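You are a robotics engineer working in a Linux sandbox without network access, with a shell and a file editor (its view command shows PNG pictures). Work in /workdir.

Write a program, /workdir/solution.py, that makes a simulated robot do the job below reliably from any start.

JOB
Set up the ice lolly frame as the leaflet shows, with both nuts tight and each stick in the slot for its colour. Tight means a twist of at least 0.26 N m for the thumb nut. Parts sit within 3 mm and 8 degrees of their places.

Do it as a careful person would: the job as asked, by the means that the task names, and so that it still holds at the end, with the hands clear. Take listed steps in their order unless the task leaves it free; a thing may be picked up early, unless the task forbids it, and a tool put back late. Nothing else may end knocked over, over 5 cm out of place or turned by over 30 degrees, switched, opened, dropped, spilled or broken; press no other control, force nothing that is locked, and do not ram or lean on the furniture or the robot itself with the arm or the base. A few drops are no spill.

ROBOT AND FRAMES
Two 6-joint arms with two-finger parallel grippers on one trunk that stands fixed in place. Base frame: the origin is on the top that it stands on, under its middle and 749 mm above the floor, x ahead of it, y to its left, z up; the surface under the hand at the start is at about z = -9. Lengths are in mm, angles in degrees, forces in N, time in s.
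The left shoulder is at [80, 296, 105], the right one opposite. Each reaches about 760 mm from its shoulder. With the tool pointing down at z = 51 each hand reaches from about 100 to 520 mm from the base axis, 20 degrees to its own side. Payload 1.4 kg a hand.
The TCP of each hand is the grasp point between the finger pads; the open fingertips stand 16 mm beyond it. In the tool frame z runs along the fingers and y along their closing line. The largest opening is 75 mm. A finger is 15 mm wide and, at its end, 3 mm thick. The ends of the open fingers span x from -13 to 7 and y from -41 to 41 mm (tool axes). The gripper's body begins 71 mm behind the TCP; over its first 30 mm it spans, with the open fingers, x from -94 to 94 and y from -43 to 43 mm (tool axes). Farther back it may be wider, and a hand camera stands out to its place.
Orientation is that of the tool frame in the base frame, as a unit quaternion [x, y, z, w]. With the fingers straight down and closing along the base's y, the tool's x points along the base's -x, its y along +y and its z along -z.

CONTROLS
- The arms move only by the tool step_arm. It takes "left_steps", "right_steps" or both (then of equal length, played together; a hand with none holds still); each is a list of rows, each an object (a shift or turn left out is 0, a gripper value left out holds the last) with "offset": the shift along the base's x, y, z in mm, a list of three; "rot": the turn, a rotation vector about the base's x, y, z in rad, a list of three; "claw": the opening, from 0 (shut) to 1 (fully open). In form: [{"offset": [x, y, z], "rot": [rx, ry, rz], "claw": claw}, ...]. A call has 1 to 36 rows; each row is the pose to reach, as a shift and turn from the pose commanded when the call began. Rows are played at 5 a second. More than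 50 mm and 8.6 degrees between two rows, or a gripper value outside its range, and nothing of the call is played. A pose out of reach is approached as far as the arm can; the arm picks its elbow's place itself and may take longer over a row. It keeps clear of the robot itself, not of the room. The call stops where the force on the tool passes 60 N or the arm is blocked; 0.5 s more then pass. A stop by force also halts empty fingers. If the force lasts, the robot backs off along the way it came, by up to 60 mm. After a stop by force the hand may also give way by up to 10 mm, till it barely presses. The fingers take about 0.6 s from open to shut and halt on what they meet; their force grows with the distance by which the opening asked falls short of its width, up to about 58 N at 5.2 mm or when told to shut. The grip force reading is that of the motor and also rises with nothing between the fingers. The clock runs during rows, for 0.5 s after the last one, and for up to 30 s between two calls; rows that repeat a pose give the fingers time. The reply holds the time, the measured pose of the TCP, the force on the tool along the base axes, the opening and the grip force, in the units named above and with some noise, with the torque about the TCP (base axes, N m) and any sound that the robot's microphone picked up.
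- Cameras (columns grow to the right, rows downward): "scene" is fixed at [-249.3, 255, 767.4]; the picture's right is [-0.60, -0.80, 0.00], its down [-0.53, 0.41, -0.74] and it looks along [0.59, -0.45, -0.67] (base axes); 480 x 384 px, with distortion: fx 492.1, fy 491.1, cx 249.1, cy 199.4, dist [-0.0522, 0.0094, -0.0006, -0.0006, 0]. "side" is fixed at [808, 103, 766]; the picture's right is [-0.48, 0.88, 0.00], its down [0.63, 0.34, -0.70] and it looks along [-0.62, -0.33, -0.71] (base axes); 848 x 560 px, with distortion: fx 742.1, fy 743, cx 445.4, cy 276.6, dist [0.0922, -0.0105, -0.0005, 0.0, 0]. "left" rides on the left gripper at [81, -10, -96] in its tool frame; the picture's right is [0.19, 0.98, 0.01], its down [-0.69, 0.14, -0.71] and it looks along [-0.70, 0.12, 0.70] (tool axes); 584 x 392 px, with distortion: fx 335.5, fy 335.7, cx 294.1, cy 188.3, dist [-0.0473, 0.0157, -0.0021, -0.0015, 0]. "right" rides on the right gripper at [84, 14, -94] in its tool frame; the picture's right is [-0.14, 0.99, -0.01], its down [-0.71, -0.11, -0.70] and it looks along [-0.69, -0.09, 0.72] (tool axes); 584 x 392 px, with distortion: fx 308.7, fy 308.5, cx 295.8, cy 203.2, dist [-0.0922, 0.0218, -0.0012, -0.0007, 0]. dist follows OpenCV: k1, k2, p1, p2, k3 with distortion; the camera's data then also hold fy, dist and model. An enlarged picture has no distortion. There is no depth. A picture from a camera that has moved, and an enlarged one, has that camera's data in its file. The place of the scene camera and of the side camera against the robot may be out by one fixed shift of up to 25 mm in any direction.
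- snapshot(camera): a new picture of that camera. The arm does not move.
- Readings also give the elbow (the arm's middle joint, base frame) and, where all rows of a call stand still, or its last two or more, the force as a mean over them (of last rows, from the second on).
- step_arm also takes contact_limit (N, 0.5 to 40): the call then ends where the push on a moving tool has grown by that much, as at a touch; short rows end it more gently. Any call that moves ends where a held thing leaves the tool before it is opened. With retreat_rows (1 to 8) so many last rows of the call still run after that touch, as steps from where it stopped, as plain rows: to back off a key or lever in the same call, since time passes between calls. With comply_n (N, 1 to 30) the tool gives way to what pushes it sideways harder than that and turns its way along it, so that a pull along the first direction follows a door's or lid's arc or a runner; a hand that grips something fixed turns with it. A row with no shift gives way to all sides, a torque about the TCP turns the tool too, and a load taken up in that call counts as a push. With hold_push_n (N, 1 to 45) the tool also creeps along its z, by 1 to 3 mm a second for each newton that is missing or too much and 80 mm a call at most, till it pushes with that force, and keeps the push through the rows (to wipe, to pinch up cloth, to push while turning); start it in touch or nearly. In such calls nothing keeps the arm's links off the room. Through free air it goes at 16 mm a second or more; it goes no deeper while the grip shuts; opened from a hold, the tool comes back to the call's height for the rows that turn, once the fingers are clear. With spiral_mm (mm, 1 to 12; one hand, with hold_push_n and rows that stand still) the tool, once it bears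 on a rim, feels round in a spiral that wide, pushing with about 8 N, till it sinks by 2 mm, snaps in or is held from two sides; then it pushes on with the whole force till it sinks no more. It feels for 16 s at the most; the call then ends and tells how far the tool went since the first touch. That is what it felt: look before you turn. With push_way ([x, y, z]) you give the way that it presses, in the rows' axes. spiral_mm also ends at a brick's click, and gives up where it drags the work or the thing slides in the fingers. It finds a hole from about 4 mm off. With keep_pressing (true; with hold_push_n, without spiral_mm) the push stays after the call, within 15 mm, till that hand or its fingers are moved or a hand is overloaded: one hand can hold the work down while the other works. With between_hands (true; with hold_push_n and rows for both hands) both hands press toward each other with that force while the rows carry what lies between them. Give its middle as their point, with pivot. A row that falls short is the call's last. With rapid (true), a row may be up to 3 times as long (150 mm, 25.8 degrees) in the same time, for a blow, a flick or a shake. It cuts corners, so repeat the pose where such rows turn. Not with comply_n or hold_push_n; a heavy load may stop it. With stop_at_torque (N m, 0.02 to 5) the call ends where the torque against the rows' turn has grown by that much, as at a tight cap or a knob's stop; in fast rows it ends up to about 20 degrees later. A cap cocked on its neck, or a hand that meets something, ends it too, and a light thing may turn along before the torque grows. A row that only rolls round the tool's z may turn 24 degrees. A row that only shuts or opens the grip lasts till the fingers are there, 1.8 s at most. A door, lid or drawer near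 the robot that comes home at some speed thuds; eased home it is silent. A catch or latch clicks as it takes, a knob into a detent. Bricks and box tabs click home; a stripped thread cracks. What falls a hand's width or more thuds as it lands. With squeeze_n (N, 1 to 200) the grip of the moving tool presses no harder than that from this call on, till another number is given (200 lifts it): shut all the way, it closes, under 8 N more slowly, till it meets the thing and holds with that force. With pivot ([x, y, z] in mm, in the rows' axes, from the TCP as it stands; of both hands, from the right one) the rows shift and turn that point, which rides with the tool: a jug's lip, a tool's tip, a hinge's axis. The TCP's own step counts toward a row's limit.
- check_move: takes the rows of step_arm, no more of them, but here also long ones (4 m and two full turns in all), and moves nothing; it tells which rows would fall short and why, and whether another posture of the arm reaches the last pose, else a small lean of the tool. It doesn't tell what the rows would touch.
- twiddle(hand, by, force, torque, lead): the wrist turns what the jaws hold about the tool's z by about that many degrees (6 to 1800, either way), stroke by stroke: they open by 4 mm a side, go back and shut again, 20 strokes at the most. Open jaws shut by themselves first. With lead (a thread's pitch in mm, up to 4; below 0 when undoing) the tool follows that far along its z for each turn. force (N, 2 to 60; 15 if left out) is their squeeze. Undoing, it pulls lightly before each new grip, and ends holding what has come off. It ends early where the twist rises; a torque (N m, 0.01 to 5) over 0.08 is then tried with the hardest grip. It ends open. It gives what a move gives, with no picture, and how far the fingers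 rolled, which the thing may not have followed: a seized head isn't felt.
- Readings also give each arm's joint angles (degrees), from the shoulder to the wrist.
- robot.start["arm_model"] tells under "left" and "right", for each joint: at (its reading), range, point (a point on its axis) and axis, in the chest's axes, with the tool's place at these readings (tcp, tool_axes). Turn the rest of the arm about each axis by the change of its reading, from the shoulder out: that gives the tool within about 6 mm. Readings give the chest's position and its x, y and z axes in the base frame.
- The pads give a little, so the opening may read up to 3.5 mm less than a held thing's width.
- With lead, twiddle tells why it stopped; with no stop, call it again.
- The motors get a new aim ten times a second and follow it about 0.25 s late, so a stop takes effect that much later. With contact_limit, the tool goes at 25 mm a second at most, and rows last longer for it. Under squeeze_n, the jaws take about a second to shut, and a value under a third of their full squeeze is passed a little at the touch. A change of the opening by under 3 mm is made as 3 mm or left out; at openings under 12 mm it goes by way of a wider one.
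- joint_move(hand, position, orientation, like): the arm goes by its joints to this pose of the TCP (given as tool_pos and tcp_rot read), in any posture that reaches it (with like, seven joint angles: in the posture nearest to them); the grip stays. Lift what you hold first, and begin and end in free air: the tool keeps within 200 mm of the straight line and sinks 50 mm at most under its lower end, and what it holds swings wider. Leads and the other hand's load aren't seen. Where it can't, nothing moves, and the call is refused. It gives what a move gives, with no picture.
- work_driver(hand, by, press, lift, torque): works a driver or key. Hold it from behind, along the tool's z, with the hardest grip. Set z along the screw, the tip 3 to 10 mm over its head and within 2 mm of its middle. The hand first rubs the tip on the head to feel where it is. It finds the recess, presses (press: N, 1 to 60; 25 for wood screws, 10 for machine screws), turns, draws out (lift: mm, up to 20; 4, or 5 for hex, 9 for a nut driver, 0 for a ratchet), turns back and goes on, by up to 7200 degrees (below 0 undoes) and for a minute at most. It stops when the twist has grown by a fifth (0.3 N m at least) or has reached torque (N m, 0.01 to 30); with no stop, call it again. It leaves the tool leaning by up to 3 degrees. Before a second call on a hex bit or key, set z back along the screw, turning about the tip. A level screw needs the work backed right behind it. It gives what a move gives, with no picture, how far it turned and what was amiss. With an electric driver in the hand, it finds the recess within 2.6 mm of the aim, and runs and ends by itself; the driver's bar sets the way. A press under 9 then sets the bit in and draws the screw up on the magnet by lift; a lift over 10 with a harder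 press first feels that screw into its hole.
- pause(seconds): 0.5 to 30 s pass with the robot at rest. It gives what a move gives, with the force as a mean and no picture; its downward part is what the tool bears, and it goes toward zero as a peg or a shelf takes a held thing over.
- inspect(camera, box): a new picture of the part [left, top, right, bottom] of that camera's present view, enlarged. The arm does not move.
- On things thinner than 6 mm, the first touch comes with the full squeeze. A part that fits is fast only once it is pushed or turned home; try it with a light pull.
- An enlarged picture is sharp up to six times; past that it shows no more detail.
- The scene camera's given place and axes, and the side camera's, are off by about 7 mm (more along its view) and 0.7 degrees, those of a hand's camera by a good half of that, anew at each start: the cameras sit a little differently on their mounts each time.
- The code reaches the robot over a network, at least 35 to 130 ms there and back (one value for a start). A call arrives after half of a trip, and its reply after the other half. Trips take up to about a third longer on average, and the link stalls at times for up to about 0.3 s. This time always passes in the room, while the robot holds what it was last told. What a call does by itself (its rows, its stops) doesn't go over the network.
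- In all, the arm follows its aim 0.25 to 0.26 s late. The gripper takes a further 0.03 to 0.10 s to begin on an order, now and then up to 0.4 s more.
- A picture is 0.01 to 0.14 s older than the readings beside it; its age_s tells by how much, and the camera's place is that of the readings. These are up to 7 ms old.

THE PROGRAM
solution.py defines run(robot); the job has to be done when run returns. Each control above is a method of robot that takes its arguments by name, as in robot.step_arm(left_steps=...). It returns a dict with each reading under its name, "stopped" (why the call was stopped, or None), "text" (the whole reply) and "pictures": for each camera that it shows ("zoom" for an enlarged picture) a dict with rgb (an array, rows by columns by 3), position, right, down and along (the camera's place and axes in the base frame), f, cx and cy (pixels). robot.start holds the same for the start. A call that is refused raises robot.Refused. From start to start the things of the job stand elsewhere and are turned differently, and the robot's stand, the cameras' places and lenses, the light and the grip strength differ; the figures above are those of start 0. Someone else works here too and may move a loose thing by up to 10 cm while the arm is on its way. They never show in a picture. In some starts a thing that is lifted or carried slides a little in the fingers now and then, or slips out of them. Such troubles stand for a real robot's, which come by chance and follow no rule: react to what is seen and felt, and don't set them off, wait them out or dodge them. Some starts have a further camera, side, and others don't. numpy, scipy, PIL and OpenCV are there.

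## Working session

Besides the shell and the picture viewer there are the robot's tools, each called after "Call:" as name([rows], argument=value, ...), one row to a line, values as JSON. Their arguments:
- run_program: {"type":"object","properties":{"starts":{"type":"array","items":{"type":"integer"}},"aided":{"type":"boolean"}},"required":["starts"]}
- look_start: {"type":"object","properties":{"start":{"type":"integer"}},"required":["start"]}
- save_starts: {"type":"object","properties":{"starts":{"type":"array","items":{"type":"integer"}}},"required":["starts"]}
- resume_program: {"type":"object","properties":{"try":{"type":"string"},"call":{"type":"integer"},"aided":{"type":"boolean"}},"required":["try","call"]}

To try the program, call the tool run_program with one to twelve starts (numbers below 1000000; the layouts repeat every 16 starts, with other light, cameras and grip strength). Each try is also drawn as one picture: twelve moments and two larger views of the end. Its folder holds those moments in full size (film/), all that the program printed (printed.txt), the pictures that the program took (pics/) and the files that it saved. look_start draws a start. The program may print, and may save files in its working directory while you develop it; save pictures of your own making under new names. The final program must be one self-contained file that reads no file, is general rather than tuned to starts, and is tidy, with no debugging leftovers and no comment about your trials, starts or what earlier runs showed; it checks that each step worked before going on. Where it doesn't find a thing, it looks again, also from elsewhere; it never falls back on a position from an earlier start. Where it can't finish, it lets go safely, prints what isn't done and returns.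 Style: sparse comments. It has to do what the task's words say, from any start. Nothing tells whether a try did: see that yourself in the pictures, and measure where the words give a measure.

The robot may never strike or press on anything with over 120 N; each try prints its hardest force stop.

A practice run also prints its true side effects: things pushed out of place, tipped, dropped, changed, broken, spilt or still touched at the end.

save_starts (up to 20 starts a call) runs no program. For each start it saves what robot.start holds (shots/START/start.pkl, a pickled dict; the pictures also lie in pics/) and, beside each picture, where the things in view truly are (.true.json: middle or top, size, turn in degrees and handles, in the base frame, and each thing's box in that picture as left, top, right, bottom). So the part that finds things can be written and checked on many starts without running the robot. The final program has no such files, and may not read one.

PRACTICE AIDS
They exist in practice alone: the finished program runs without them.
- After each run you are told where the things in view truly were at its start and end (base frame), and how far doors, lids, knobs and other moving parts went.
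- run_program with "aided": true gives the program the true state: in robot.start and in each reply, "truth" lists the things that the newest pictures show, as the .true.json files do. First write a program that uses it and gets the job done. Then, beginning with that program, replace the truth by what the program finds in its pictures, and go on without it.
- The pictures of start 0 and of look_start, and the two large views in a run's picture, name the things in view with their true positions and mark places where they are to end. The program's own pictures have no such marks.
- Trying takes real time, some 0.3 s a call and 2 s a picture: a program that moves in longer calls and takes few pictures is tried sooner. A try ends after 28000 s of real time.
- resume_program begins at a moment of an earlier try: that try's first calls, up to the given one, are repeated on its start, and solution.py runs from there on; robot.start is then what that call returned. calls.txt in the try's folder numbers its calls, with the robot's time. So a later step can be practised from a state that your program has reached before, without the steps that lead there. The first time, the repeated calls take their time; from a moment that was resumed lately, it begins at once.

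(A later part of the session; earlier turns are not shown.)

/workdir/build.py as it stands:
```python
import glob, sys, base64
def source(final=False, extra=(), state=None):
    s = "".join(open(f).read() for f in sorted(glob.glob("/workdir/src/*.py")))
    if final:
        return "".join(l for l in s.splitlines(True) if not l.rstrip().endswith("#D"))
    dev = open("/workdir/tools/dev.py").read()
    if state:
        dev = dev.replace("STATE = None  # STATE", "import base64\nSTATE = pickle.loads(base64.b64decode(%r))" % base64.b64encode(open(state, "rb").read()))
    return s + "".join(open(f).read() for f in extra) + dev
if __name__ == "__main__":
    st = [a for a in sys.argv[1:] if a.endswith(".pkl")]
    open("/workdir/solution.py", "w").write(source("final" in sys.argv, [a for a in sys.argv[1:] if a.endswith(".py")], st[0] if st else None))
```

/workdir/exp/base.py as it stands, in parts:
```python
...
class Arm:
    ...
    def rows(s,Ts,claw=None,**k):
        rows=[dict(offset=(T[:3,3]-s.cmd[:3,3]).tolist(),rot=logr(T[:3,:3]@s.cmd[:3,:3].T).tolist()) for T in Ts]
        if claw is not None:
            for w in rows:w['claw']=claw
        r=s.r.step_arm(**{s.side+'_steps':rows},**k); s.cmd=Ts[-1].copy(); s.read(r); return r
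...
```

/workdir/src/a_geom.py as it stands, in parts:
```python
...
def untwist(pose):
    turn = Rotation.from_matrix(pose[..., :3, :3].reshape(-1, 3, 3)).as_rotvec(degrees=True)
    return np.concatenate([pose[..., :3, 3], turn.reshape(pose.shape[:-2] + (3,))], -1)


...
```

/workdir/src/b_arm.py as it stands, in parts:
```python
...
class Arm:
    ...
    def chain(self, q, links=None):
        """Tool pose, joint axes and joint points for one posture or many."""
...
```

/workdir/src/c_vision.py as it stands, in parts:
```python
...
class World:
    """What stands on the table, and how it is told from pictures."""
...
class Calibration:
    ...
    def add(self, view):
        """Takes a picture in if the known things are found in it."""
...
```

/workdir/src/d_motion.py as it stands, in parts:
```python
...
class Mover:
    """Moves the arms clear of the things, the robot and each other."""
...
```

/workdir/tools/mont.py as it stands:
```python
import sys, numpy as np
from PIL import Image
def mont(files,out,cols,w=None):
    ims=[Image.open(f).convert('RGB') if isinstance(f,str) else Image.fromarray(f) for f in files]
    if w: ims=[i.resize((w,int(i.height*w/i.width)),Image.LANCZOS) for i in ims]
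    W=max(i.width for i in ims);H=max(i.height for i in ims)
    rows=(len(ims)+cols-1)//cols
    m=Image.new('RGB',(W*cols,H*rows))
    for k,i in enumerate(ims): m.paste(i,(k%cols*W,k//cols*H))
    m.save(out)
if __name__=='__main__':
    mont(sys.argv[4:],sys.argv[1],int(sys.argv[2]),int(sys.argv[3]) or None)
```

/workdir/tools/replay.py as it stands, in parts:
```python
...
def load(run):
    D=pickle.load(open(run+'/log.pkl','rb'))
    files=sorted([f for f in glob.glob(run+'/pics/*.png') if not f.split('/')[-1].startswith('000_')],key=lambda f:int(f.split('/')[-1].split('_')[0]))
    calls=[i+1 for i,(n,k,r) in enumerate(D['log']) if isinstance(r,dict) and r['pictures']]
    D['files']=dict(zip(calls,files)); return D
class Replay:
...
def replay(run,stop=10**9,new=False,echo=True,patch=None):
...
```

```bash
cd /workdir && grep -v "calib view\|plan \|round \|  at \|  cal " runs/008_start0/notes.txt | cut -c1-220 | head -40; echo; grep -v "calib view\|plan \|round \|  at \|  cal " runs/008_start1/notes.txt | cut -c1-200 | head -90
```

```text
8 blue bar 285.65
21 large leaflet 0.82 [ 488.18 -246.88   -0.     -0.      0.    -87.79]
21 large stand 0.71 [ 343.26 -220.21    0.     -0.     -0.    -89.29]
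21 large cover 0.84 [ 427.97 -217.79    0.     -0.      0.    -90.05]
45 stick red stick 0.61 [ 231.55 -452.65    5.79    0.29    0.     93.56]
45 stick red stick 0.55 [ 264.53 -451.06    5.79    0.33   -0.07   93.27]
45 stick green stick 0.54 [ 297.29 -449.88    5.79   -0.35    0.31   96.  ]
45 stick green stick 0.63 [ 330.12 -447.61    5.79    0.48   -0.16   91.18]
45 stick yellow stick 0.62 [ 362.79 -445.61    5.79    1.19   -0.67   96.08]
45 stick yellow stick 0.59 [ 396.46 -444.73    5.79   -0.06   -0.56   98.7 ]
45 scale 0.9654 301.21
48 leaflet ['green', 'yellow', 'red', 'red', 'yellow', 'green'] [0.24 0.38 0.4  0.35 0.4  0.28]
48 CHECKPOINT
50 pick rack right 0.95 [-0.57 -0.15  0.   -0.    0.01  0.03]
50       TRUE mould rack [203.0, -227.0, -4.0] -84.00 tilt 0 off [ 4.3  1.9 -8.8] stand [([349.0, -218.0, 46.0], -89.0)]
57    settle 5 [ 2.79  2.21 -0.94]
60 stopped right stopped in row 1 (right hand): the force on the tool passed its limit at 73 N (the readings are from after the stop); the commanded pose is now the measured one
61 stopped right stopped in row 1 (right hand): the force on the tool passed its limit at 73 N (the readings are from after the stop); the commanded pose is now the measured one
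62 REFUSED step_arm row 1 steps farther than a row can; nothing moved
62 Traceback (most recent call last):
  File "solution.py", line 1285, in run
    _run(Logged(robot))
    ~~~~^^^^^^^^^^^^^^^
  File "solution.py", line 1165, in run
    handler.pick(arm, thing, stand.pose @ seat, entry * s + 12)
    ~~~~~~~~~~~~^^^^^^^^^^^^^^^^^^^^^^^^^^^^^^^^^^^^^^^^^^^^^^^
  File "solution.py", line 1094, in pick
    arm.settle(tool)
    ~~~~~~~~~~^^^^^^
  File "solution.py", line 360, in settle
    self.follow(aim[None])
    ~~~~~~~~~~~^^^^^^^^^^^
  File "solution.py", line 347, in follow
    return self.run(np.clip(path, *self.limits), width, **options)
           ~~~~~~~~^^^^^^^^^^^^^^^^^^^^^^^^^^^^^^^^^^^^^^^^^^^^^^^
  File "solution.py", line 324, in run
    reply = self.robot.step_arm(**{f"{self.side}_steps": rows}, **options)
  File "solution.py", line 1250, in f
    r = getattr(s.r, n)(**k)

8 blue bar 305.63
10 blue bar 268.88
12 blue bar 297.31
24 large leaflet 0.85 [ 480.77 -195.66   -0.     -0.      0.    -88.46]
24 large stand 0.67 [ 337.7  -179.64    0.     -0.      0.    -88.13]
24 large cover 0.87 [ 438.93 -178.76    0.     -0.     -0.    -88.74]
45 stick red stick 0.61 [ 250.75 -416.79    5.8    -0.72    0.54   92.79]
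45 stick red stick 0.63 [ 283.15 -414.21    5.8    -0.48    0.3    94.04]
45 stick green stick 0.57 [ 316.83 -411.54    5.8    -0.05   -1.05   95.78]
45 stick green stick 0.61 [ 348.18 -408.05    5.8     1.08   -1.3    98.73]
45 stick yellow stick 0.60 [ 382.76 -407.7     5.8    -0.99   -1.14   96.31]
45 stick yellow stick 0.61 [ 414.91 -404.61    5.8    -0.73   -1.24   97.34]
50 scale 0.9673 301.80
53 leaflet ['red', 'green', 'yellow', 'yellow', 'green', 'red'] [0.48 0.36 0.52 0.49 0.35 0.45]
53 CHECKPOINT
55 pick rack right 0.28 [-4.81 -9.7   0.    0.    0.    0.2 ]
55       TRUE mould rack [180.0, -235.0, 0.0] -99.00 tilt 0 off [-10.9 -59.2  -4.8] stand [([336.0, -172.0, 51.0], -87.0)]
56    settle 0 [-0.05 -0.24 -1.05]
59    settle 3 [ 0.16 -0.44  0.79]
60    shut 46.00 [-0.03  0.12  0.66  0.1   0.29 -0.07] [-0.3  -0.74  0.19  0.03  0.03 -0.03]
62    hold rack 46.00 0.56 [-1.82  0.4  -0.56  0.44 -0.49  0.16] [0.18 0.07 0.26 0.44 0.15 0.06]
66    hold rack 48.60 0.39 [ 7.07  0.3  -1.91 -0.51  3.95 -2.32] [0.16 0.09 0.25 0.41 0.12 0.07]
66 place rack 0.96 [ 0.   -0.68 -0.   -0.   -0.    0.07] [2.   0.28 0.3  0.1  0.1  0.2 ]
69    hold rack 48.60 0.40 [-2.02 -0.78  2.8   0.08 -3.26 -1.79] [0.22 0.1  0.32 0.48 0.15 0.07]
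75    settle 5 [ 7.1  -0.7  -0.56  6.04 -0.73 -1.39]
75       TRUE mould rack [318.0, -94.0, 105.0] 96.00 tilt 9 off [-11.6  84.5 -15.5] stand [([341.0, -171.0, 51.0], -89.0)]
76    entered [ 2.67  4.03  2.43 -0.53 -0.67 -0.6 ] [-2.3  -1.7   1.2  -0.01  0.07  0.38]
77    hold rack 48.60 0.54 [-1.36  0.41 -1.21  0.19 -5.96 -2.4 ] [0.18 0.08 0.28 0.48 0.21 0.1 ]
78    down [ 4.11  5.04  2.56  0.85 -1.11  1.52] [-1.7   0.8   1.5   0.22 -0.01  0.21]
81    seated 0.13 [ 0.84 -1.77  0.03  0.17  0.29  2.69]
81       TRUE mould rack [314.0, -81.0, 9.0] 98.00 tilt 0 off [-22.2  98.2 -57.7] stand [([343.0, -170.0, 51.0], -90.0)]
81 CHECKPOINT
83 pick mould right 0.89 [-1.09 -0.44 -0.   -0.    0.    0.  ]
83       TRUE lolly mould [181.0, 10.0, 33.0] -83.00 tilt 0 off [-2.8  5.1 -4.2] stand [([343.0, -170.0, 51.0], -90.0)]
85    settle 1 [0.08 0.41 0.2 ]
86    settle 1 [ 0.15  0.31 -0.45]
87    shut 30.80 [ 0.14  0.25 -0.44 -0.03 -0.12  0.12] [ 0.07 -0.32 -0.29  0.02 -0.01 -0.04]
89    hold mould 30.80 0.86 [ 0.59  0.64  0.03 -0.17  0.59  0.06] [0.18 0.06 0.24 0.26 0.17 0.66]
92    hold mould 30.80 0.83 [ 0.12 -0.58  0.07 -0.1   0.11  0.03] [0.16 0.07 0.23 0.26 0.2  0.66]
92 place mould 0.28 [-1.63 -0.01  0.12 -0.07  0.09 -0.52] [0.17 0.18 0.19 0.09 0.07 0.07]
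95    hold mould 30.80 0.87 [-0.07  0.8   0.1   0.12 -0.24 -0.04] [0.18 0.06 0.24 0.26 0.17 0.66]
101    settle 5 [ 1.05 -0.07  0.98]
101       TRUE lolly mould [339.0, -272.0, 108.0] -115.00 tilt 0 off [ 0.9  7.2 -3.8] stand [([343.0, -170.0, 51.0], -90.0)]
102    entered [-0.64 -0.66 -0.84 -0.14  0.1  -0.16] [4.3  0.6  2.6  0.04 0.03 0.02]
103    hold mould 30.80 0.86 [ 0.27 -0.01  0.29 -0.05 -0.01  0.02] [0.19 0.06 0.25 0.27 0.18 0.66]
104    down [-0.9  -0.21  0.4   0.07  0.13 -0.16] [-1.4   0.1   0.3   0.02  0.07  0.  ]
107    seated 0.22 [-0.69 -0.29 -0.41  0.44 -0.18  1.56]
107       TRUE lolly mould [342.0, -271.0, 41.0] -115.00 tilt 0 off [ 3.1  8.2 -9.7] stand [([343.0, -170.0, 51.0], -90.0)]
107 CHECKPOINT
109 pick mould right 0.90 [ 0.34 -1.09 -0.   -0.   -0.   -0.  ]
109       TRUE lolly mould [100.0, 53.0, 33.0] -74.00 tilt 0 off [-3.8  5.3 -4.2] stand [([343.0, -170.0, 51.0], -90.0)]
111    settle 1 [0.2  0.31 0.2 ]
113    settle 2 [ 0.21 -0.19  0.83]
114    shut 31.20 [-0.07  0.05  0.56  0.19 -0.22 -0.19] [-0.1  -0.55 -0.02  0.01 -0.02 -0.02]
116    hold mould 31.20 0.88 [-0.44  0.4   1.   -0.4   0.25  0.15] [0.2  0.06 0.25 0.26 0.18 0.66]
119    hold mould 31.20 0.80 [-0.3  -0.01 -0.24 -0.11  0.26  0.04] [0.17 0.07 0.23 0.26 0.2  0.66]
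119 place mould 0.19 [ 0.17  0.77 -0.36 -0.01  0.02 -1.19] [0.2  0.19 0.21 0.09 0.07 0.06]
122    hold mould 31.20 0.84 [-0.03 -0.07 -0.38  0.07 -0.28 -0.03] [0.19 0.06 0.23 0.26 0.17 0.66]
127    settle 5 [-0.21  0.12 -0.23]
127       TRUE lolly mould [338.0, -232.0, 108.0] -147.00 tilt 1 off [ 0.6  7.  -4.7] stand [([343.0, -170.0, 51.0], -90.0)]
128    entered [ 0.34  0.12  0.68  0.22 -0.08 -0.17] [ 0.6   0.3   1.8   0.   -0.02  0.01]
129    hold mould 31.20 0.86 [ 0.06  0.05  0.26 -0.01  0.07  0.  ] [0.2  0.06 0.25 0.26 0.18 0.66]
130    down [ 0.05  0.22  3.74  0.52 -0.05 -0.18] [ 1.3  -0.4  11.9   0.    0.19  0.06]
133    seated 0.19 [ 2.    0.58  0.29 -0.26  0.76 -0.03]
133       TRUE lolly mould [339.0, -236.0, 51.0] -148.00 tilt 6 off [1.7 2.8 0.6] stand [([343.0, -170.0, 51.0], -90.0)]
133 CHECKPOINT
135 pick mould right 0.70 [-10.89  -1.72  -0.    -0.     0.    -0.  ]
135       TRUE lolly mould [254.0, 19.0, 33.0] -96.00 tilt 0 off [-2.6  7.7 -4.2] stand [([343.0, -170.0, 51.0], -90.0)]
137    settle 1 [0.11 0.42 0.79]
139    settle 2 [ 0.18 -0.    0.19]
140    shut 30.80 [-0.52 -0.3  -0.06  0.13  0.02 -0.19] [ 0.22 -0.25  0.3  -0.04 -0.03  0.02]
142    hold mould 30.80 0.90 [-0.55  0.21  1.71 -0.26  0.27  0.1 ] [0.18 0.06 0.23 0.26 0.17 0.66]
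145    hold mould 30.80 0.79 [-0.51  0.07 -0.01 -0.14  0.22  0.05] [0.17 0.07 0.24 0.26 0.2  0.66]
145 place mould 0.28 [ 5.44  4.32  0.54  0.01  0.25 -0.61] [0.18 0.19 0.21 0.09 0.07 0.06]
148    hold mould 30.80 0.88 [-0.07 -0.05 -0.65  0.06 -0.19 -0.02] [0.18 0.06 0.23 0.26 0.16 0.66]
150    settle 2 [-0.25  0.07 -0.02]
150       TRUE lolly mould [342.0, -198.0, 109.0] -144.00 tilt 1 off [ 0.3  6.4 -4. ] stand [([343.0, -170.0, 51.0], -90.0)]
151    entered [-0.2  -0.06 -0.56 -0.03  0.14 -0.2 ] [ 2.9   1.1   0.8  -0.01  0.    0.  ]
152    hold mould 30.80 0.89 [ 0.15 -0.12  0.38 -0.    0.02  0.  ] [0.19 0.06 0.24 0.26 0.17 0.66]
153    down [ 0.29  0.96  3.19  0.45  0.02 -0.2 ] [ 0.7  -0.4  13.2  -0.09  0.14  0.03]
156    seated 0.70 [ 0.89  2.25  2.72 -0.05  0.03  4.74]
156       TRUE lolly mould [342.0, -197.0, 51.0] -144.00 tilt 0 off [0.8 6.9 0.1] stand [([343.0, -170.0, 51.0], -90.0)]
156 CHECKPOINT
158 pick mould right 0.89 [-0.58 -0.92 -0.   -0.    0.   -0.  ]
158       TRUE lolly mould [180.0, 79.0, 33.0] -94.00 tilt 0 off [-4.1  6.  -4.2] stand [([343.0, -170.0, 51.0], -90.0)]
161    settle 2 [0.08 0.09 0.26]
163    settle 2 [-0.14  0.09  0.31]
164    shut 30.00 [ 0.1  -0.26  0.06  0.04 -0.02 -0.25] [ 0.14  0.78  0.14  0.01 -0.02 -0.04]
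166    hold mould 30.00 0.89 [ 0.38 -0.08  0.99  0.03  0.48 -0.01] [0.18 0.06 0.23 0.26 0.16 0.66]
169    hold mould 30.00 0.84 [-0.42  0.54  0.21 -0.12  0.42  0.05] [0.16 0.07 0.23 0.27 0.2  0.65]
```

View /workdir/runs/008_start1/film.png

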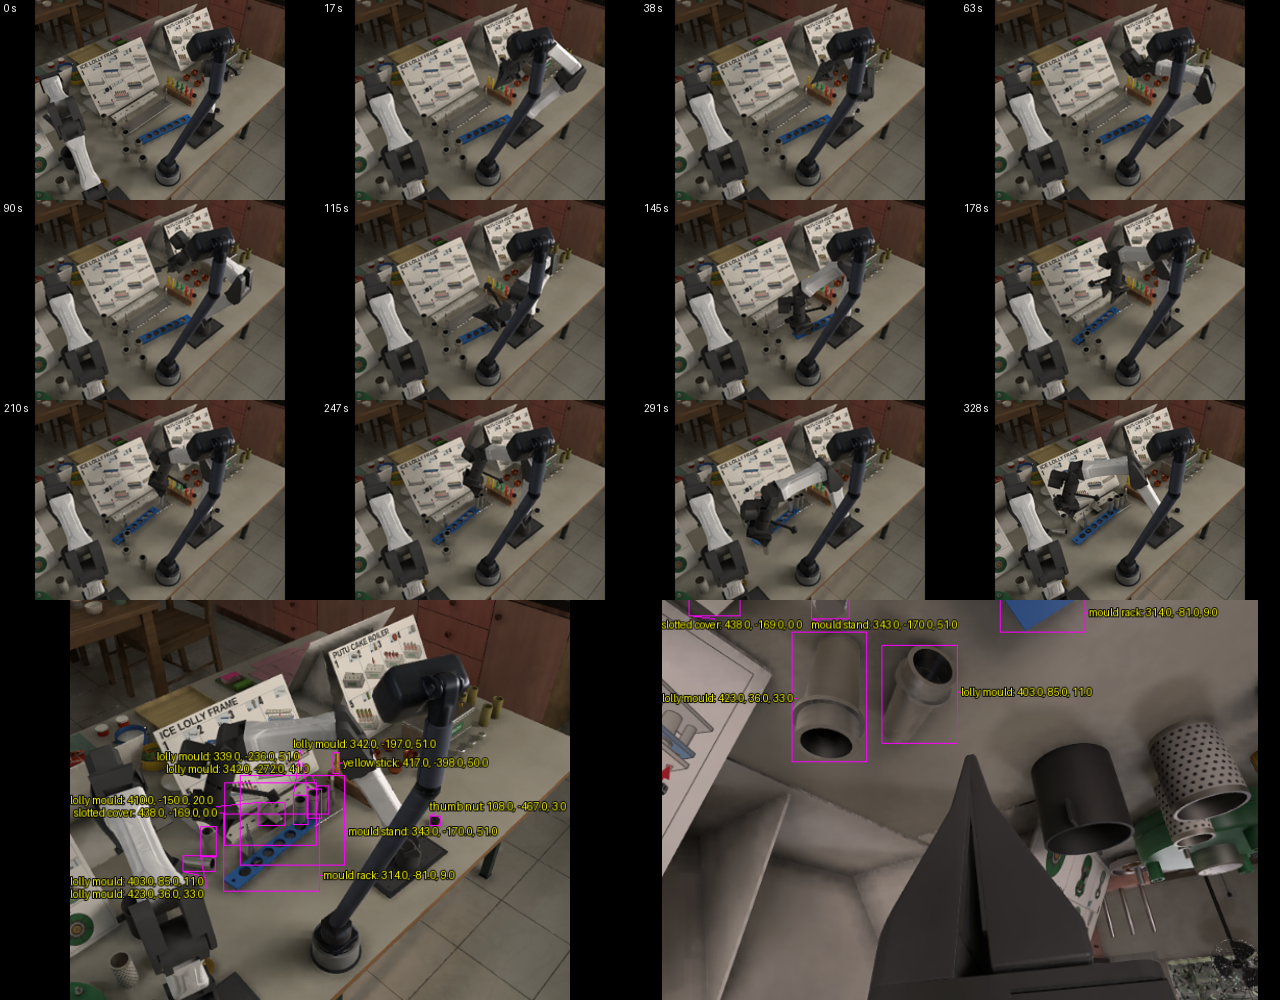

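```bash
cd /workdir && cat > tools/calls.py <<'E'
import pickle,sys,numpy as np
np.set_printoptions(precision=2,suppress=True,linewidth=200)
D=pickle.load(open('/workdir/runs/'+sys.argv[1]+'/log.pkl','rb'))
for i in range(int(sys.argv[2]),min(int(sys.argv[3]),len(D['log']))+1):
    n,k,r=D['log'][i-1]
    if isinstance(r,str): print(i,n,r); continue
    if 't' not in r: print(i,n); continue
    s=k.get('hand') or ('left' if 'left_steps' in k and 'right_steps' not in k else 'right'); rows=k.get(s+'_steps',[{}])
    o={a:b for a,b in k.items() if 'steps' not in a}
    print(i,r['t'],s[0],len(rows),np.round(rows[-1].get('offset',0),1),o or '','|',r[s+'_tool_pos'],r[s+'_ft_force'],r[s+'_ft_torque'],r[s+'_gripper_width'],r[s+'_grasp_force'],(r['stopped'] or '')[:130])
E
python3 tools/calls.py 008_start0 48 62;python3 tools/calls.py 008_start1 53 66; grep -c . runs/008_start1/notes.txt; tail -1 runs/008_start1/notes.txt; python3 - <<'E'
import pickle
D=pickle.load(open('/workdir/runs/008_start1/log.pkl','rb'))
ks=set()
for i,(n,k,r) in enumerate(D['log']):
    if n=='step_arm':
        for kk in r:
            if kk not in ks: ks.add(kk); print(i+1,kk,str(r[kk])[:80]) if i>3 else 0
E
```

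```text
48 inspect
49 128.7 r 20 [-312.5  267.3 -209.8]  | [199.9, -226.3, 59.9] [2.5, 1.8, 1.9] [0.03, -0.02, -0.03] 60.2 0.0 
50 inspect
51 130.7 r 6 [ -0.8   1.1 -47.2]  | [198.5, -225.2, 16.0] [0.7, 2.7, 19.8] [-0.08, 0.55, -0.02] 60.2 0.1 
52 131.5 r 1 [ 0.4  0.2 -2.1]  | [197.7, -226.1, 14.9] [0.5, 2.1, 22.8] [-0.08, 0.69, -0.07] 60.0 0.1 
53 132.3 r 1 [ 0.9  0.9 -2.1]  | [196.2, -227.0, 13.2] [-0.4, 3.4, 25.8] [0.0, 0.67, -0.08] 60.2 0.1 
54 133.1 r 1 [ 2.   1.5 -0.9]  | [196.3, -227.2, 13.0] [1.2, 4.7, 28.9] [-0.09, 0.85, -0.11] 60.0 0.1 
55 133.9 r 1 [ 1.9  1.6 -0.7]  | [196.3, -227.3, 13.0] [0.3, 5.4, 29.9] [-0.16, 0.84, -0.1] 60.2 0.1 
56 134.7 r 1 [ 2.   1.6 -0.7]  | [196.5, -227.3, 12.8] [-0.4, 6.1, 34.8] [-0.12, 0.99, -0.09] 60.2 0.3 
57 135.5 r 1 [ 1.9  1.5 -0.5]  | [196.4, -227.2, 12.8] [1.4, 5.7, 34.6] [-0.19, 1.1, -0.09] 60.2 0.0 
58 136.3 r 1 [ 2.   1.6 -2. ]  | [196.6, -227.3, 12.5] [1.9, 6.9, 43.6] [-0.23, 1.3, -0.08] 60.2 0.0 
59 137.1 r 1 [ 1.9  1.8 -1.9]  | [196.2, -227.3, 12.2] [-0.2, 5.9, 56.3] [-0.21, 1.71, -0.19] 60.0 0.0 
60 138.1 r 1 [ 2.   1.8 -1.9]  | [192.4, -230.4, 15.2] [-0.1, 0.7, 14.0] [0.03, 0.43, -0.01] 60.2 0.0 stopped in row 1 (right hand): the force on the tool passed its limit at 73 N (the readings are from after the stop); the commande
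61 139.1 r 1 [ 23.8  20.5 -17.9]  | [186.6, -234.9, 14.7] [-0.4, 1.2, 12.0] [0.03, 0.44, -0.05] 60.2 0.1 stopped in row 1 (right hand): the force on the tool passed its limit at 73 N (the readings are from after the stop); the commande
62 step_arm row 1 steps farther than a row can; nothing moved
53 inspect
54 143.0 r 23 [-324.7   52.7 -246.7]  | [193.5, -176.7, 63.3] [3.4, 1.5, 1.1] [0.03, 0.04, -0.01] 60.4 0.1 
55 inspect
56 145.3 r 7 [ -9.5   6.5 -47.2]  | [184.2, -169.9, 17.0] [2.7, 1.8, 0.4] [-0.02, 0.05, 0.04] 60.4 0.0 
57 146.1 r 1 [-0.1 -0.2 -2.1]  | [183.8, -171.5, 14.5] [-1.2, -1.1, 0.0] [0.0, 0.03, 0.03] 60.4 0.0 
58 146.9 r 1 [ 0.4  0.7 -1.1]  | [184.6, -170.0, 14.2] [-0.1, -1.6, 1.0] [0.01, -0.01, -0.03] 60.4 0.1 
59 147.7 r 1 [-0.3 -0.1 -0.9]  | [183.9, -169.7, 12.1] [-0.6, -1.5, 0.8] [0.02, 0.12, -0.05] 60.4 0.0 
60 149.1 r 3 [0. 0. 0.] {'squeeze_n': 200} | [184.1, -170.3, 12.2] [0.2, -0.4, 0.1] [0.03, 0.03, -0.03] 46.0 59.8 
61 151.5 r 9 [ 0.5 -0.7 51.5]  | [185.3, -169.6, 61.5] [-0.2, 0.5, -2.7] [0.07, -0.05, 0.04] 46.0 59.4 
62 inspect
63 160.0 r 36 [133.5  -3.3 140.4]  | [316.9, -176.0, 201.3] [-2.6, -0.1, -4.2] [-0.1, -0.08, 0.05] 48.6 59.9 
64 161.6 r 5 [-35.3   1.1 -67.1]  | [283.5, -175.1, 136.7] [1.3, 0.1, 1.4] [-0.09, -0.01, 0.03] 48.6 59.6 
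65 inspect
66 inspect
206
194 real 364.31 cpu 38.25
5 right joints allow a turn about the tool's z of [190.0, -50.0]
60 left_mean force [1.08, -0.21, 1.27]
60 right_mean force [-0.3, -0.74, 0.19]
```

```bash
cd /workdir && export OMP_NUM_THREADS=1 && cat > /tmp/t3.py <<'E'
import sys; sys.path.append('/workdir/tools')
from replay import *
R=[]
def patch(G):
    old=G['Arm'].run
    def run(self,path,*a,**k):
        q0,a0=self.q.copy(),self.aim.copy(); r=old(self,path,*a,**k); p=np.atleast_2d(path)
        R.append((len(G['DEBUG']['log']),len(p),a0,q0,self.aim.copy(),self.q.copy(),p[-1]-(p[-2] if len(p)>1 else a0))); return r
    G['Arm'].run=run
G=replay('runs/008_start1',185,echo=False,patch=patch)
pickle.dump(R,open('/tmp/R.pkl','wb'))
np.set_printoptions(precision=2,suppress=True,linewidth=200,sign=' ',floatmode='fixed')
for c,n,a0,q0,a1,q1,d in R:
    if 82<=c<=130: print(c,n,'daim',np.clip(a1-a0,-9,9),'dq',np.clip(q1-q0,-9,9),'aim-q',a1-q1)
E
python3 /tmp/t3.py
```

```text
end
82 25 daim [ 9.00  1.42 -5.83 -9.00  2.92 -9.00] dq [ 9.00  1.38 -5.97 -9.00  3.04 -9.00] aim-q [ 0.19  0.06 -0.03 -0.25 -0.01 -0.20]
84 6 daim [ 0.31  0.95  9.00 -9.00  0.09  0.29] dq [ 0.53  1.04  9.00 -9.00  0.09  0.11] aim-q [-0.04 -0.03  0.38 -0.42 -0.01 -0.02]
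85 1 daim [ 0.05 -0.01  0.25 -0.29  0.01 -0.02] dq [ 0.02 -0.03  0.40 -0.37 -0.04  0.03] aim-q [-0.01 -0.01  0.23 -0.34  0.04 -0.07]
86 1 daim [ 0.04  0.10  0.36 -0.51  0.04 -0.03] dq [ 0.07 -0.18  0.78 -0.93  0.11  0.04] aim-q [-0.05  0.27 -0.20  0.09 -0.04 -0.14]
87 3 daim [ 0.00  0.00  0.00  0.00  0.00  0.00] dq [-0.07  0.14 -0.12  0.13 -0.12  0.07] aim-q [ 0.02  0.13 -0.08 -0.05  0.08 -0.21]
88 9 daim [-0.20 -1.17 -9.00  9.00 -0.08 -0.06] dq [-0.14 -1.12 -9.00  9.00  0.00 -0.27] aim-q [-0.04  0.08 -0.30  0.32  0.01 -0.00]
90 20 daim [-9.00 -7.83  0.19  9.00 -9.00 -9.00] dq [-9.00 -7.83 -0.00  9.00 -9.00 -9.00] aim-q [-0.15  0.08 -0.11  0.27 -0.19 -0.24]
93 1 daim [ 0.37 -0.39  0.37 -0.27  0.16  0.91] dq [ 0.32 -0.12  0.17 -0.01  0.17  0.80] aim-q [-0.10 -0.19  0.10  0.00 -0.20 -0.12]
94 1 daim [ 0.00 -0.20  2.01 -1.81 -0.00  0.00] dq [-0.06 -0.38  2.09 -1.66 -0.01 -0.05] aim-q [-0.04 -0.02  0.01 -0.14 -0.19 -0.07]
96 1 daim [-0.06  0.23 -0.27  0.12 -0.11 -0.12] dq [ 0.02  0.08 -0.23  0.00 -0.01  0.03] aim-q [-0.12  0.13 -0.03 -0.02 -0.29 -0.22]
97 1 daim [-0.06  0.18 -0.09  0.12 -0.10 -0.14] dq [-0.26  0.34 -0.29  0.42 -0.44 -0.53] aim-q [ 0.07 -0.03  0.17 -0.32  0.04  0.17]
98 1 daim [-0.01 -0.04  0.12 -0.18  0.18  0.18] dq [ 0.09 -0.15  0.46 -0.46  0.32  0.02] aim-q [-0.02  0.08 -0.16 -0.04 -0.10  0.33]
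99 1 daim [-0.03  0.05 -0.23  0.15 -0.00  0.17] dq [ 0.09  0.20 -0.51  0.22  0.02  0.48] aim-q [-0.14 -0.07  0.13 -0.11 -0.13  0.02]
100 1 daim [-0.05 -0.08  0.16 -0.01 -0.02 -0.11] dq [-0.06 -0.07  0.09 -0.01 -0.00 -0.01] aim-q [-0.13 -0.08  0.20 -0.10 -0.14 -0.08]
101 1 daim [-0.03 -0.03  0.09  0.00 -0.02 -0.11] dq [-0.01 -0.14  0.38 -0.09  0.06  0.09] aim-q [-0.15  0.03 -0.08 -0.01 -0.22 -0.28]
102 6 daim [-0.00 -0.18  2.67 -2.49 -0.00 -0.00] dq [-0.02 -0.14  2.58 -2.43 -0.02 -0.07] aim-q [-0.13 -0.01 -0.00 -0.07 -0.20 -0.21]
104 11 daim [ 0.19  0.53  9.00 -9.00  0.16  0.05] dq [ 0.05  0.36  9.00 -9.00 -0.13  0.08] aim-q [ 0.01  0.16  0.07 -0.21  0.09 -0.24]
105 3 daim [ 0.00  0.00  0.00  0.00  0.00  0.00] dq [ 0.01  0.09  0.04 -0.03  0.02  0.00] aim-q [-0.00  0.07  0.02 -0.18  0.08 -0.24]
106 6 daim [ 0.01 -0.66 -8.61  9.00 -0.07  0.20] dq [ 0.07 -0.65 -8.47  9.00 -0.02 -0.04] aim-q [-0.07  0.06 -0.12  0.16  0.03  0.00]
108 17 daim [ 9.00  9.00 -9.00  0.88 -1.42 -3.56] dq [ 9.00  9.00 -9.00  1.31 -1.36 -3.46] aim-q [ 0.11 -0.13  0.40 -0.26 -0.03 -0.10]
110 6 daim [ 0.05  0.61  9.00 -9.00  0.00  0.06] dq [ 0.05  0.44  9.00 -9.00 -0.00  0.05] aim-q [ 0.11  0.03  0.07 -0.16 -0.03 -0.09]
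111 1 daim [ 0.15  0.03  0.03 -0.11 -0.04 -0.08] dq [ 0.29  0.08  0.03 -0.06  0.06 -0.13] aim-q [-0.03 -0.02  0.08 -0.21 -0.12 -0.04]
112 1 daim [-0.05  0.06  0.40 -0.54 -0.07  0.01] dq [ 0.01  0.14  0.18 -0.26  0.00  0.01] aim-q [-0.08 -0.10  0.30 -0.48 -0.20 -0.04]
113 1 daim [-0.05 -0.04  0.28 -0.35 -0.07  0.01] dq [-0.07 -0.31  0.90 -1.09 -0.10 -0.05] aim-q [-0.06  0.17 -0.32  0.26 -0.17  0.02]
114 3 daim [ 0.00  0.00  0.00  0.00  0.00  0.00] dq [-0.02 -0.01 -0.06  0.07 -0.00 -0.02] aim-q [-0.04  0.17 -0.25  0.19 -0.16  0.03]
115 9 daim [-0.17 -0.88 -9.00  9.00  0.16 -0.05] dq [-0.12 -0.80 -9.00  9.00  0.05 -0.16] aim-q [-0.10  0.09 -0.23  0.42 -0.05  0.14]
117 21 daim [-9.00 -9.00  7.81  5.83  1.27  1.34] dq [-9.00 -9.00  7.41  6.36  1.70  1.83] aim-q [-0.31 -0.03  0.16 -0.11 -0.48 -0.35]
120 1 daim [-0.04 -0.54  0.72 -0.70  0.23  1.16] dq [-0.29 -0.45  0.60 -0.49 -0.03  0.61] aim-q [-0.06 -0.11  0.28 -0.33 -0.22  0.21]
121 1 daim [ 0.00 -0.19  2.00 -1.81 -0.00  0.01] dq [ 0.05 -0.08  1.95 -1.88 -0.04  0.11] aim-q [-0.11 -0.22  0.33 -0.26 -0.18  0.10]
123 1 daim [-0.05  0.01  0.08 -0.05 -0.05  0.15] dq [ 0.03  0.00  0.36 -0.36 -0.01  0.03] aim-q [-0.19 -0.22  0.05  0.06 -0.23  0.23]
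124 1 daim [-0.06  0.00 -0.17  0.21 -0.04  0.13] dq [-0.20  0.26 -0.52  0.43 -0.13  0.25] aim-q [-0.04 -0.48  0.40 -0.16 -0.14  0.10]
125 1 daim [ 0.05 -0.16  0.23 -0.10  0.05 -0.04] dq [-0.06 -0.28  0.30 -0.02 -0.00 -0.01] aim-q [ 0.07 -0.36  0.33 -0.24 -0.08  0.07]
126 1 daim [ 0.09  0.02 -0.01 -0.09  0.05 -0.04] dq [ 0.01 -0.39  0.50 -0.30 -0.15 -0.09] aim-q [ 0.14  0.04 -0.19 -0.03  0.12  0.11]
127 1 daim [ 0.09  0.29 -0.37  0.13  0.16  0.00] dq [ 0.37  0.13 -0.23 -0.08  0.42  0.20] aim-q [-0.14  0.20 -0.32  0.18 -0.14 -0.08]
128 6 daim [ 0.00 -0.18  2.66 -2.49 -0.00  0.00] dq [-0.12 -0.13  2.47 -2.33 -0.01 -0.01] aim-q [-0.02  0.16 -0.13  0.02 -0.13 -0.07]
130 11 daim [-0.01  0.62  9.00 -9.00 -0.07 -0.11] dq [ 0.10  0.02  9.00 -9.00 -0.08  0.07] aim-q [-0.13  0.75  0.24 -0.40 -0.13 -0.25]
```

```bash
cd /workdir && export OMP_NUM_THREADS=1 && cat > tools/env.py <<'E'
import sys; sys.path.append('/workdir/tools'); sys.path.append('/workdir')
from replay import *
from mont import mont
import build, time
G={'__name__':'sol'}; open('/tmp/env_src.py','w').write(build.source()); exec(compile(build.source(),'/tmp/env_src.py','exec'),G); G['DEBUG']['echo']=True
globals().update({k:v for k,v in G.items() if k!='__name__'})
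def setup(run='runs/007_start0'):
    robot=Replay('/workdir/'+run); world, arms = World(), [Arm(robot, side) for side in ("left", "right")]
    return world,arms,Mover(world,arms)
E
cat > /tmp/t4.py <<'E'
import sys; sys.path.append('/workdir/tools')
from env import *
world,arms,mover=setup('runs/008_start1'); a=arms[1]
R=pickle.load(open('/tmp/R.pkl','rb'))
np.set_printoptions(precision=2,suppress=True,linewidth=200,sign=' ',floatmode='fixed')
for c,n,a0,q0,a1,q1,d in R:
    if 82<=c<=130:
        A0,Q0,A1,Q1=a.chain(np.array([a0,q0,a1,q1]))[0]
        print(c,n,'dcmd',np.clip((A1-A0)[:3,3],-9,9),'err',(Q1-A1)[:3,3],untwist(Q1@inv(A1))[3:])
E
python3 /tmp/t4.py
```

```text
82 25 dcmd [-9.00  9.00  9.00] err [ 0.42 -1.43  0.03] [-0.19  0.14 -0.38]
84 6 dcmd [-1.55  0.71 -9.00] err [-0.13  0.16  1.44] [-0.07  0.02  0.01]
85 1 dcmd [-0.21  0.06 -0.99] err [-0.31 -0.19  0.83] [-0.10  0.11 -0.05]
86 1 dcmd [ 0.03  0.31 -1.97] err [-0.45 -0.40  0.50] [ 0.14 -0.04 -0.10]
87 3 dcmd [ 0.00  0.00  0.00] err [-0.45 -0.40  0.30] [ 0.05  0.14 -0.19]
88 9 dcmd [ 0.55 -1.22  9.00] err [-0.20  0.12 -0.87] [ 0.10 -0.03  0.04]
90 20 dcmd [ 9.00 -9.00  9.00] err [ 0.50  0.34 -0.09] [-0.12 -0.18 -0.12]
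93 1 dcmd [-1.17  1.86  0.04] err [ 0.47 -0.02 -0.44] [-0.16  0.12 -0.07]
94 1 dcmd [ 0.04  0.01 -7.97] err [-0.57 -0.32 -0.16] [-0.17  0.17 -0.08]
96 1 dcmd [ 0.75 -0.00  0.29] err [-0.43 -0.12  0.34] [-0.22 -0.03 -0.16]
97 1 dcmd [ 0.03 -0.08 -0.41] err [-0.56 -0.34  0.55] [-0.01  0.13  0.10]
98 1 dcmd [ 0.20 -0.44 -0.36] err [-0.66 -0.40 -0.49] [-0.19  0.03  0.31]
99 1 dcmd [ 0.19 -0.01  0.80] err [ 0.05  0.31  0.21] [-0.13  0.04  0.12]
100 1 dcmd [-0.57 -0.25 -0.44] err [ 0.32  0.27  0.55] [-0.12 -0.00  0.01]
101 1 dcmd [-0.32 -0.18 -0.31] err [-0.56  0.25 -0.34] [-0.14  0.13 -0.17]
102 6 dcmd [ 0.06 -0.01 -9.00] err [-0.42  0.16 -0.17] [-0.14  0.14 -0.12]
104 11 dcmd [ 0.44  0.50 -9.00] err [-0.66  0.35  0.96] [ 0.15  0.05 -0.20]
105 3 dcmd [ 0.00  0.00  0.00] err [-0.76  0.35  0.36] [ 0.13  0.15 -0.20]
106 6 dcmd [-0.97  0.33  9.00] err [ 0.10  0.42 -0.23] [ 0.03 -0.10  0.08]
108 17 dcmd [-9.00  9.00  0.54] err [ 0.79  0.44  1.04] [-0.03  0.00 -0.21]
110 6 dcmd [-0.36 -0.14 -9.00] err [ 0.66 -0.43  0.43] [-0.08  0.01 -0.20]
111 1 dcmd [-0.93  0.41 -0.28] err [ 0.09 -0.54  0.10] [-0.18 -0.08 -0.04]
112 1 dcmd [ 0.12  0.25 -1.97] err [-0.03 -0.60  0.57] [-0.31 -0.13 -0.01]
113 1 dcmd [ 0.12  0.11 -0.92] err [ 0.05 -0.41 -0.51] [ 0.09 -0.18  0.03]
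114 3 dcmd [ 0.00  0.00  0.00] err [ 0.15 -0.41 -0.21] [ 0.09 -0.18  0.03]
115 9 dcmd [ 1.28 -1.76  9.00] err [-0.23  0.85 -0.43] [ 0.29 -0.13  0.21]
117 21 dcmd [ 9.00 -9.00  9.00] err [-0.13  0.33  0.48] [-0.37  0.00 -0.14]
120 1 dcmd [-0.64 -0.30 -0.73] err [-0.09 -0.47  0.61] [-0.28  0.06  0.19]
121 1 dcmd [ 0.03  0.03 -7.97] err [ 0.37 -0.00  0.38] [-0.22  0.09  0.15]
123 1 dcmd [-0.17 -0.05 -0.40] err [ 0.65  0.24 -0.82] [-0.28  0.01  0.34]
124 1 dcmd [-0.26 -0.12  0.72] err [ 1.31 -0.03 -0.34] [-0.19  0.18  0.10]
125 1 dcmd [-0.57 -0.03 -0.34] err [ 0.67 -0.50 -0.20] [-0.14  0.24 -0.03]
126 1 dcmd [ 0.37  0.34  0.03] err [-0.70 -0.54 -0.73] [ 0.06  0.16 -0.00]
127 1 dcmd [ 1.04  0.14  0.38] err [-0.74  0.21 -0.61] [-0.10 -0.06  0.03]
128 6 dcmd [ 0.06  0.03 -9.00] err [-0.51 -0.31  0.06] [-0.10 -0.05 -0.07]
130 11 dcmd [-0.27  0.04 -9.00] err [-0.53  0.35  4.36] [ 0.04 -0.54 -0.13]
```

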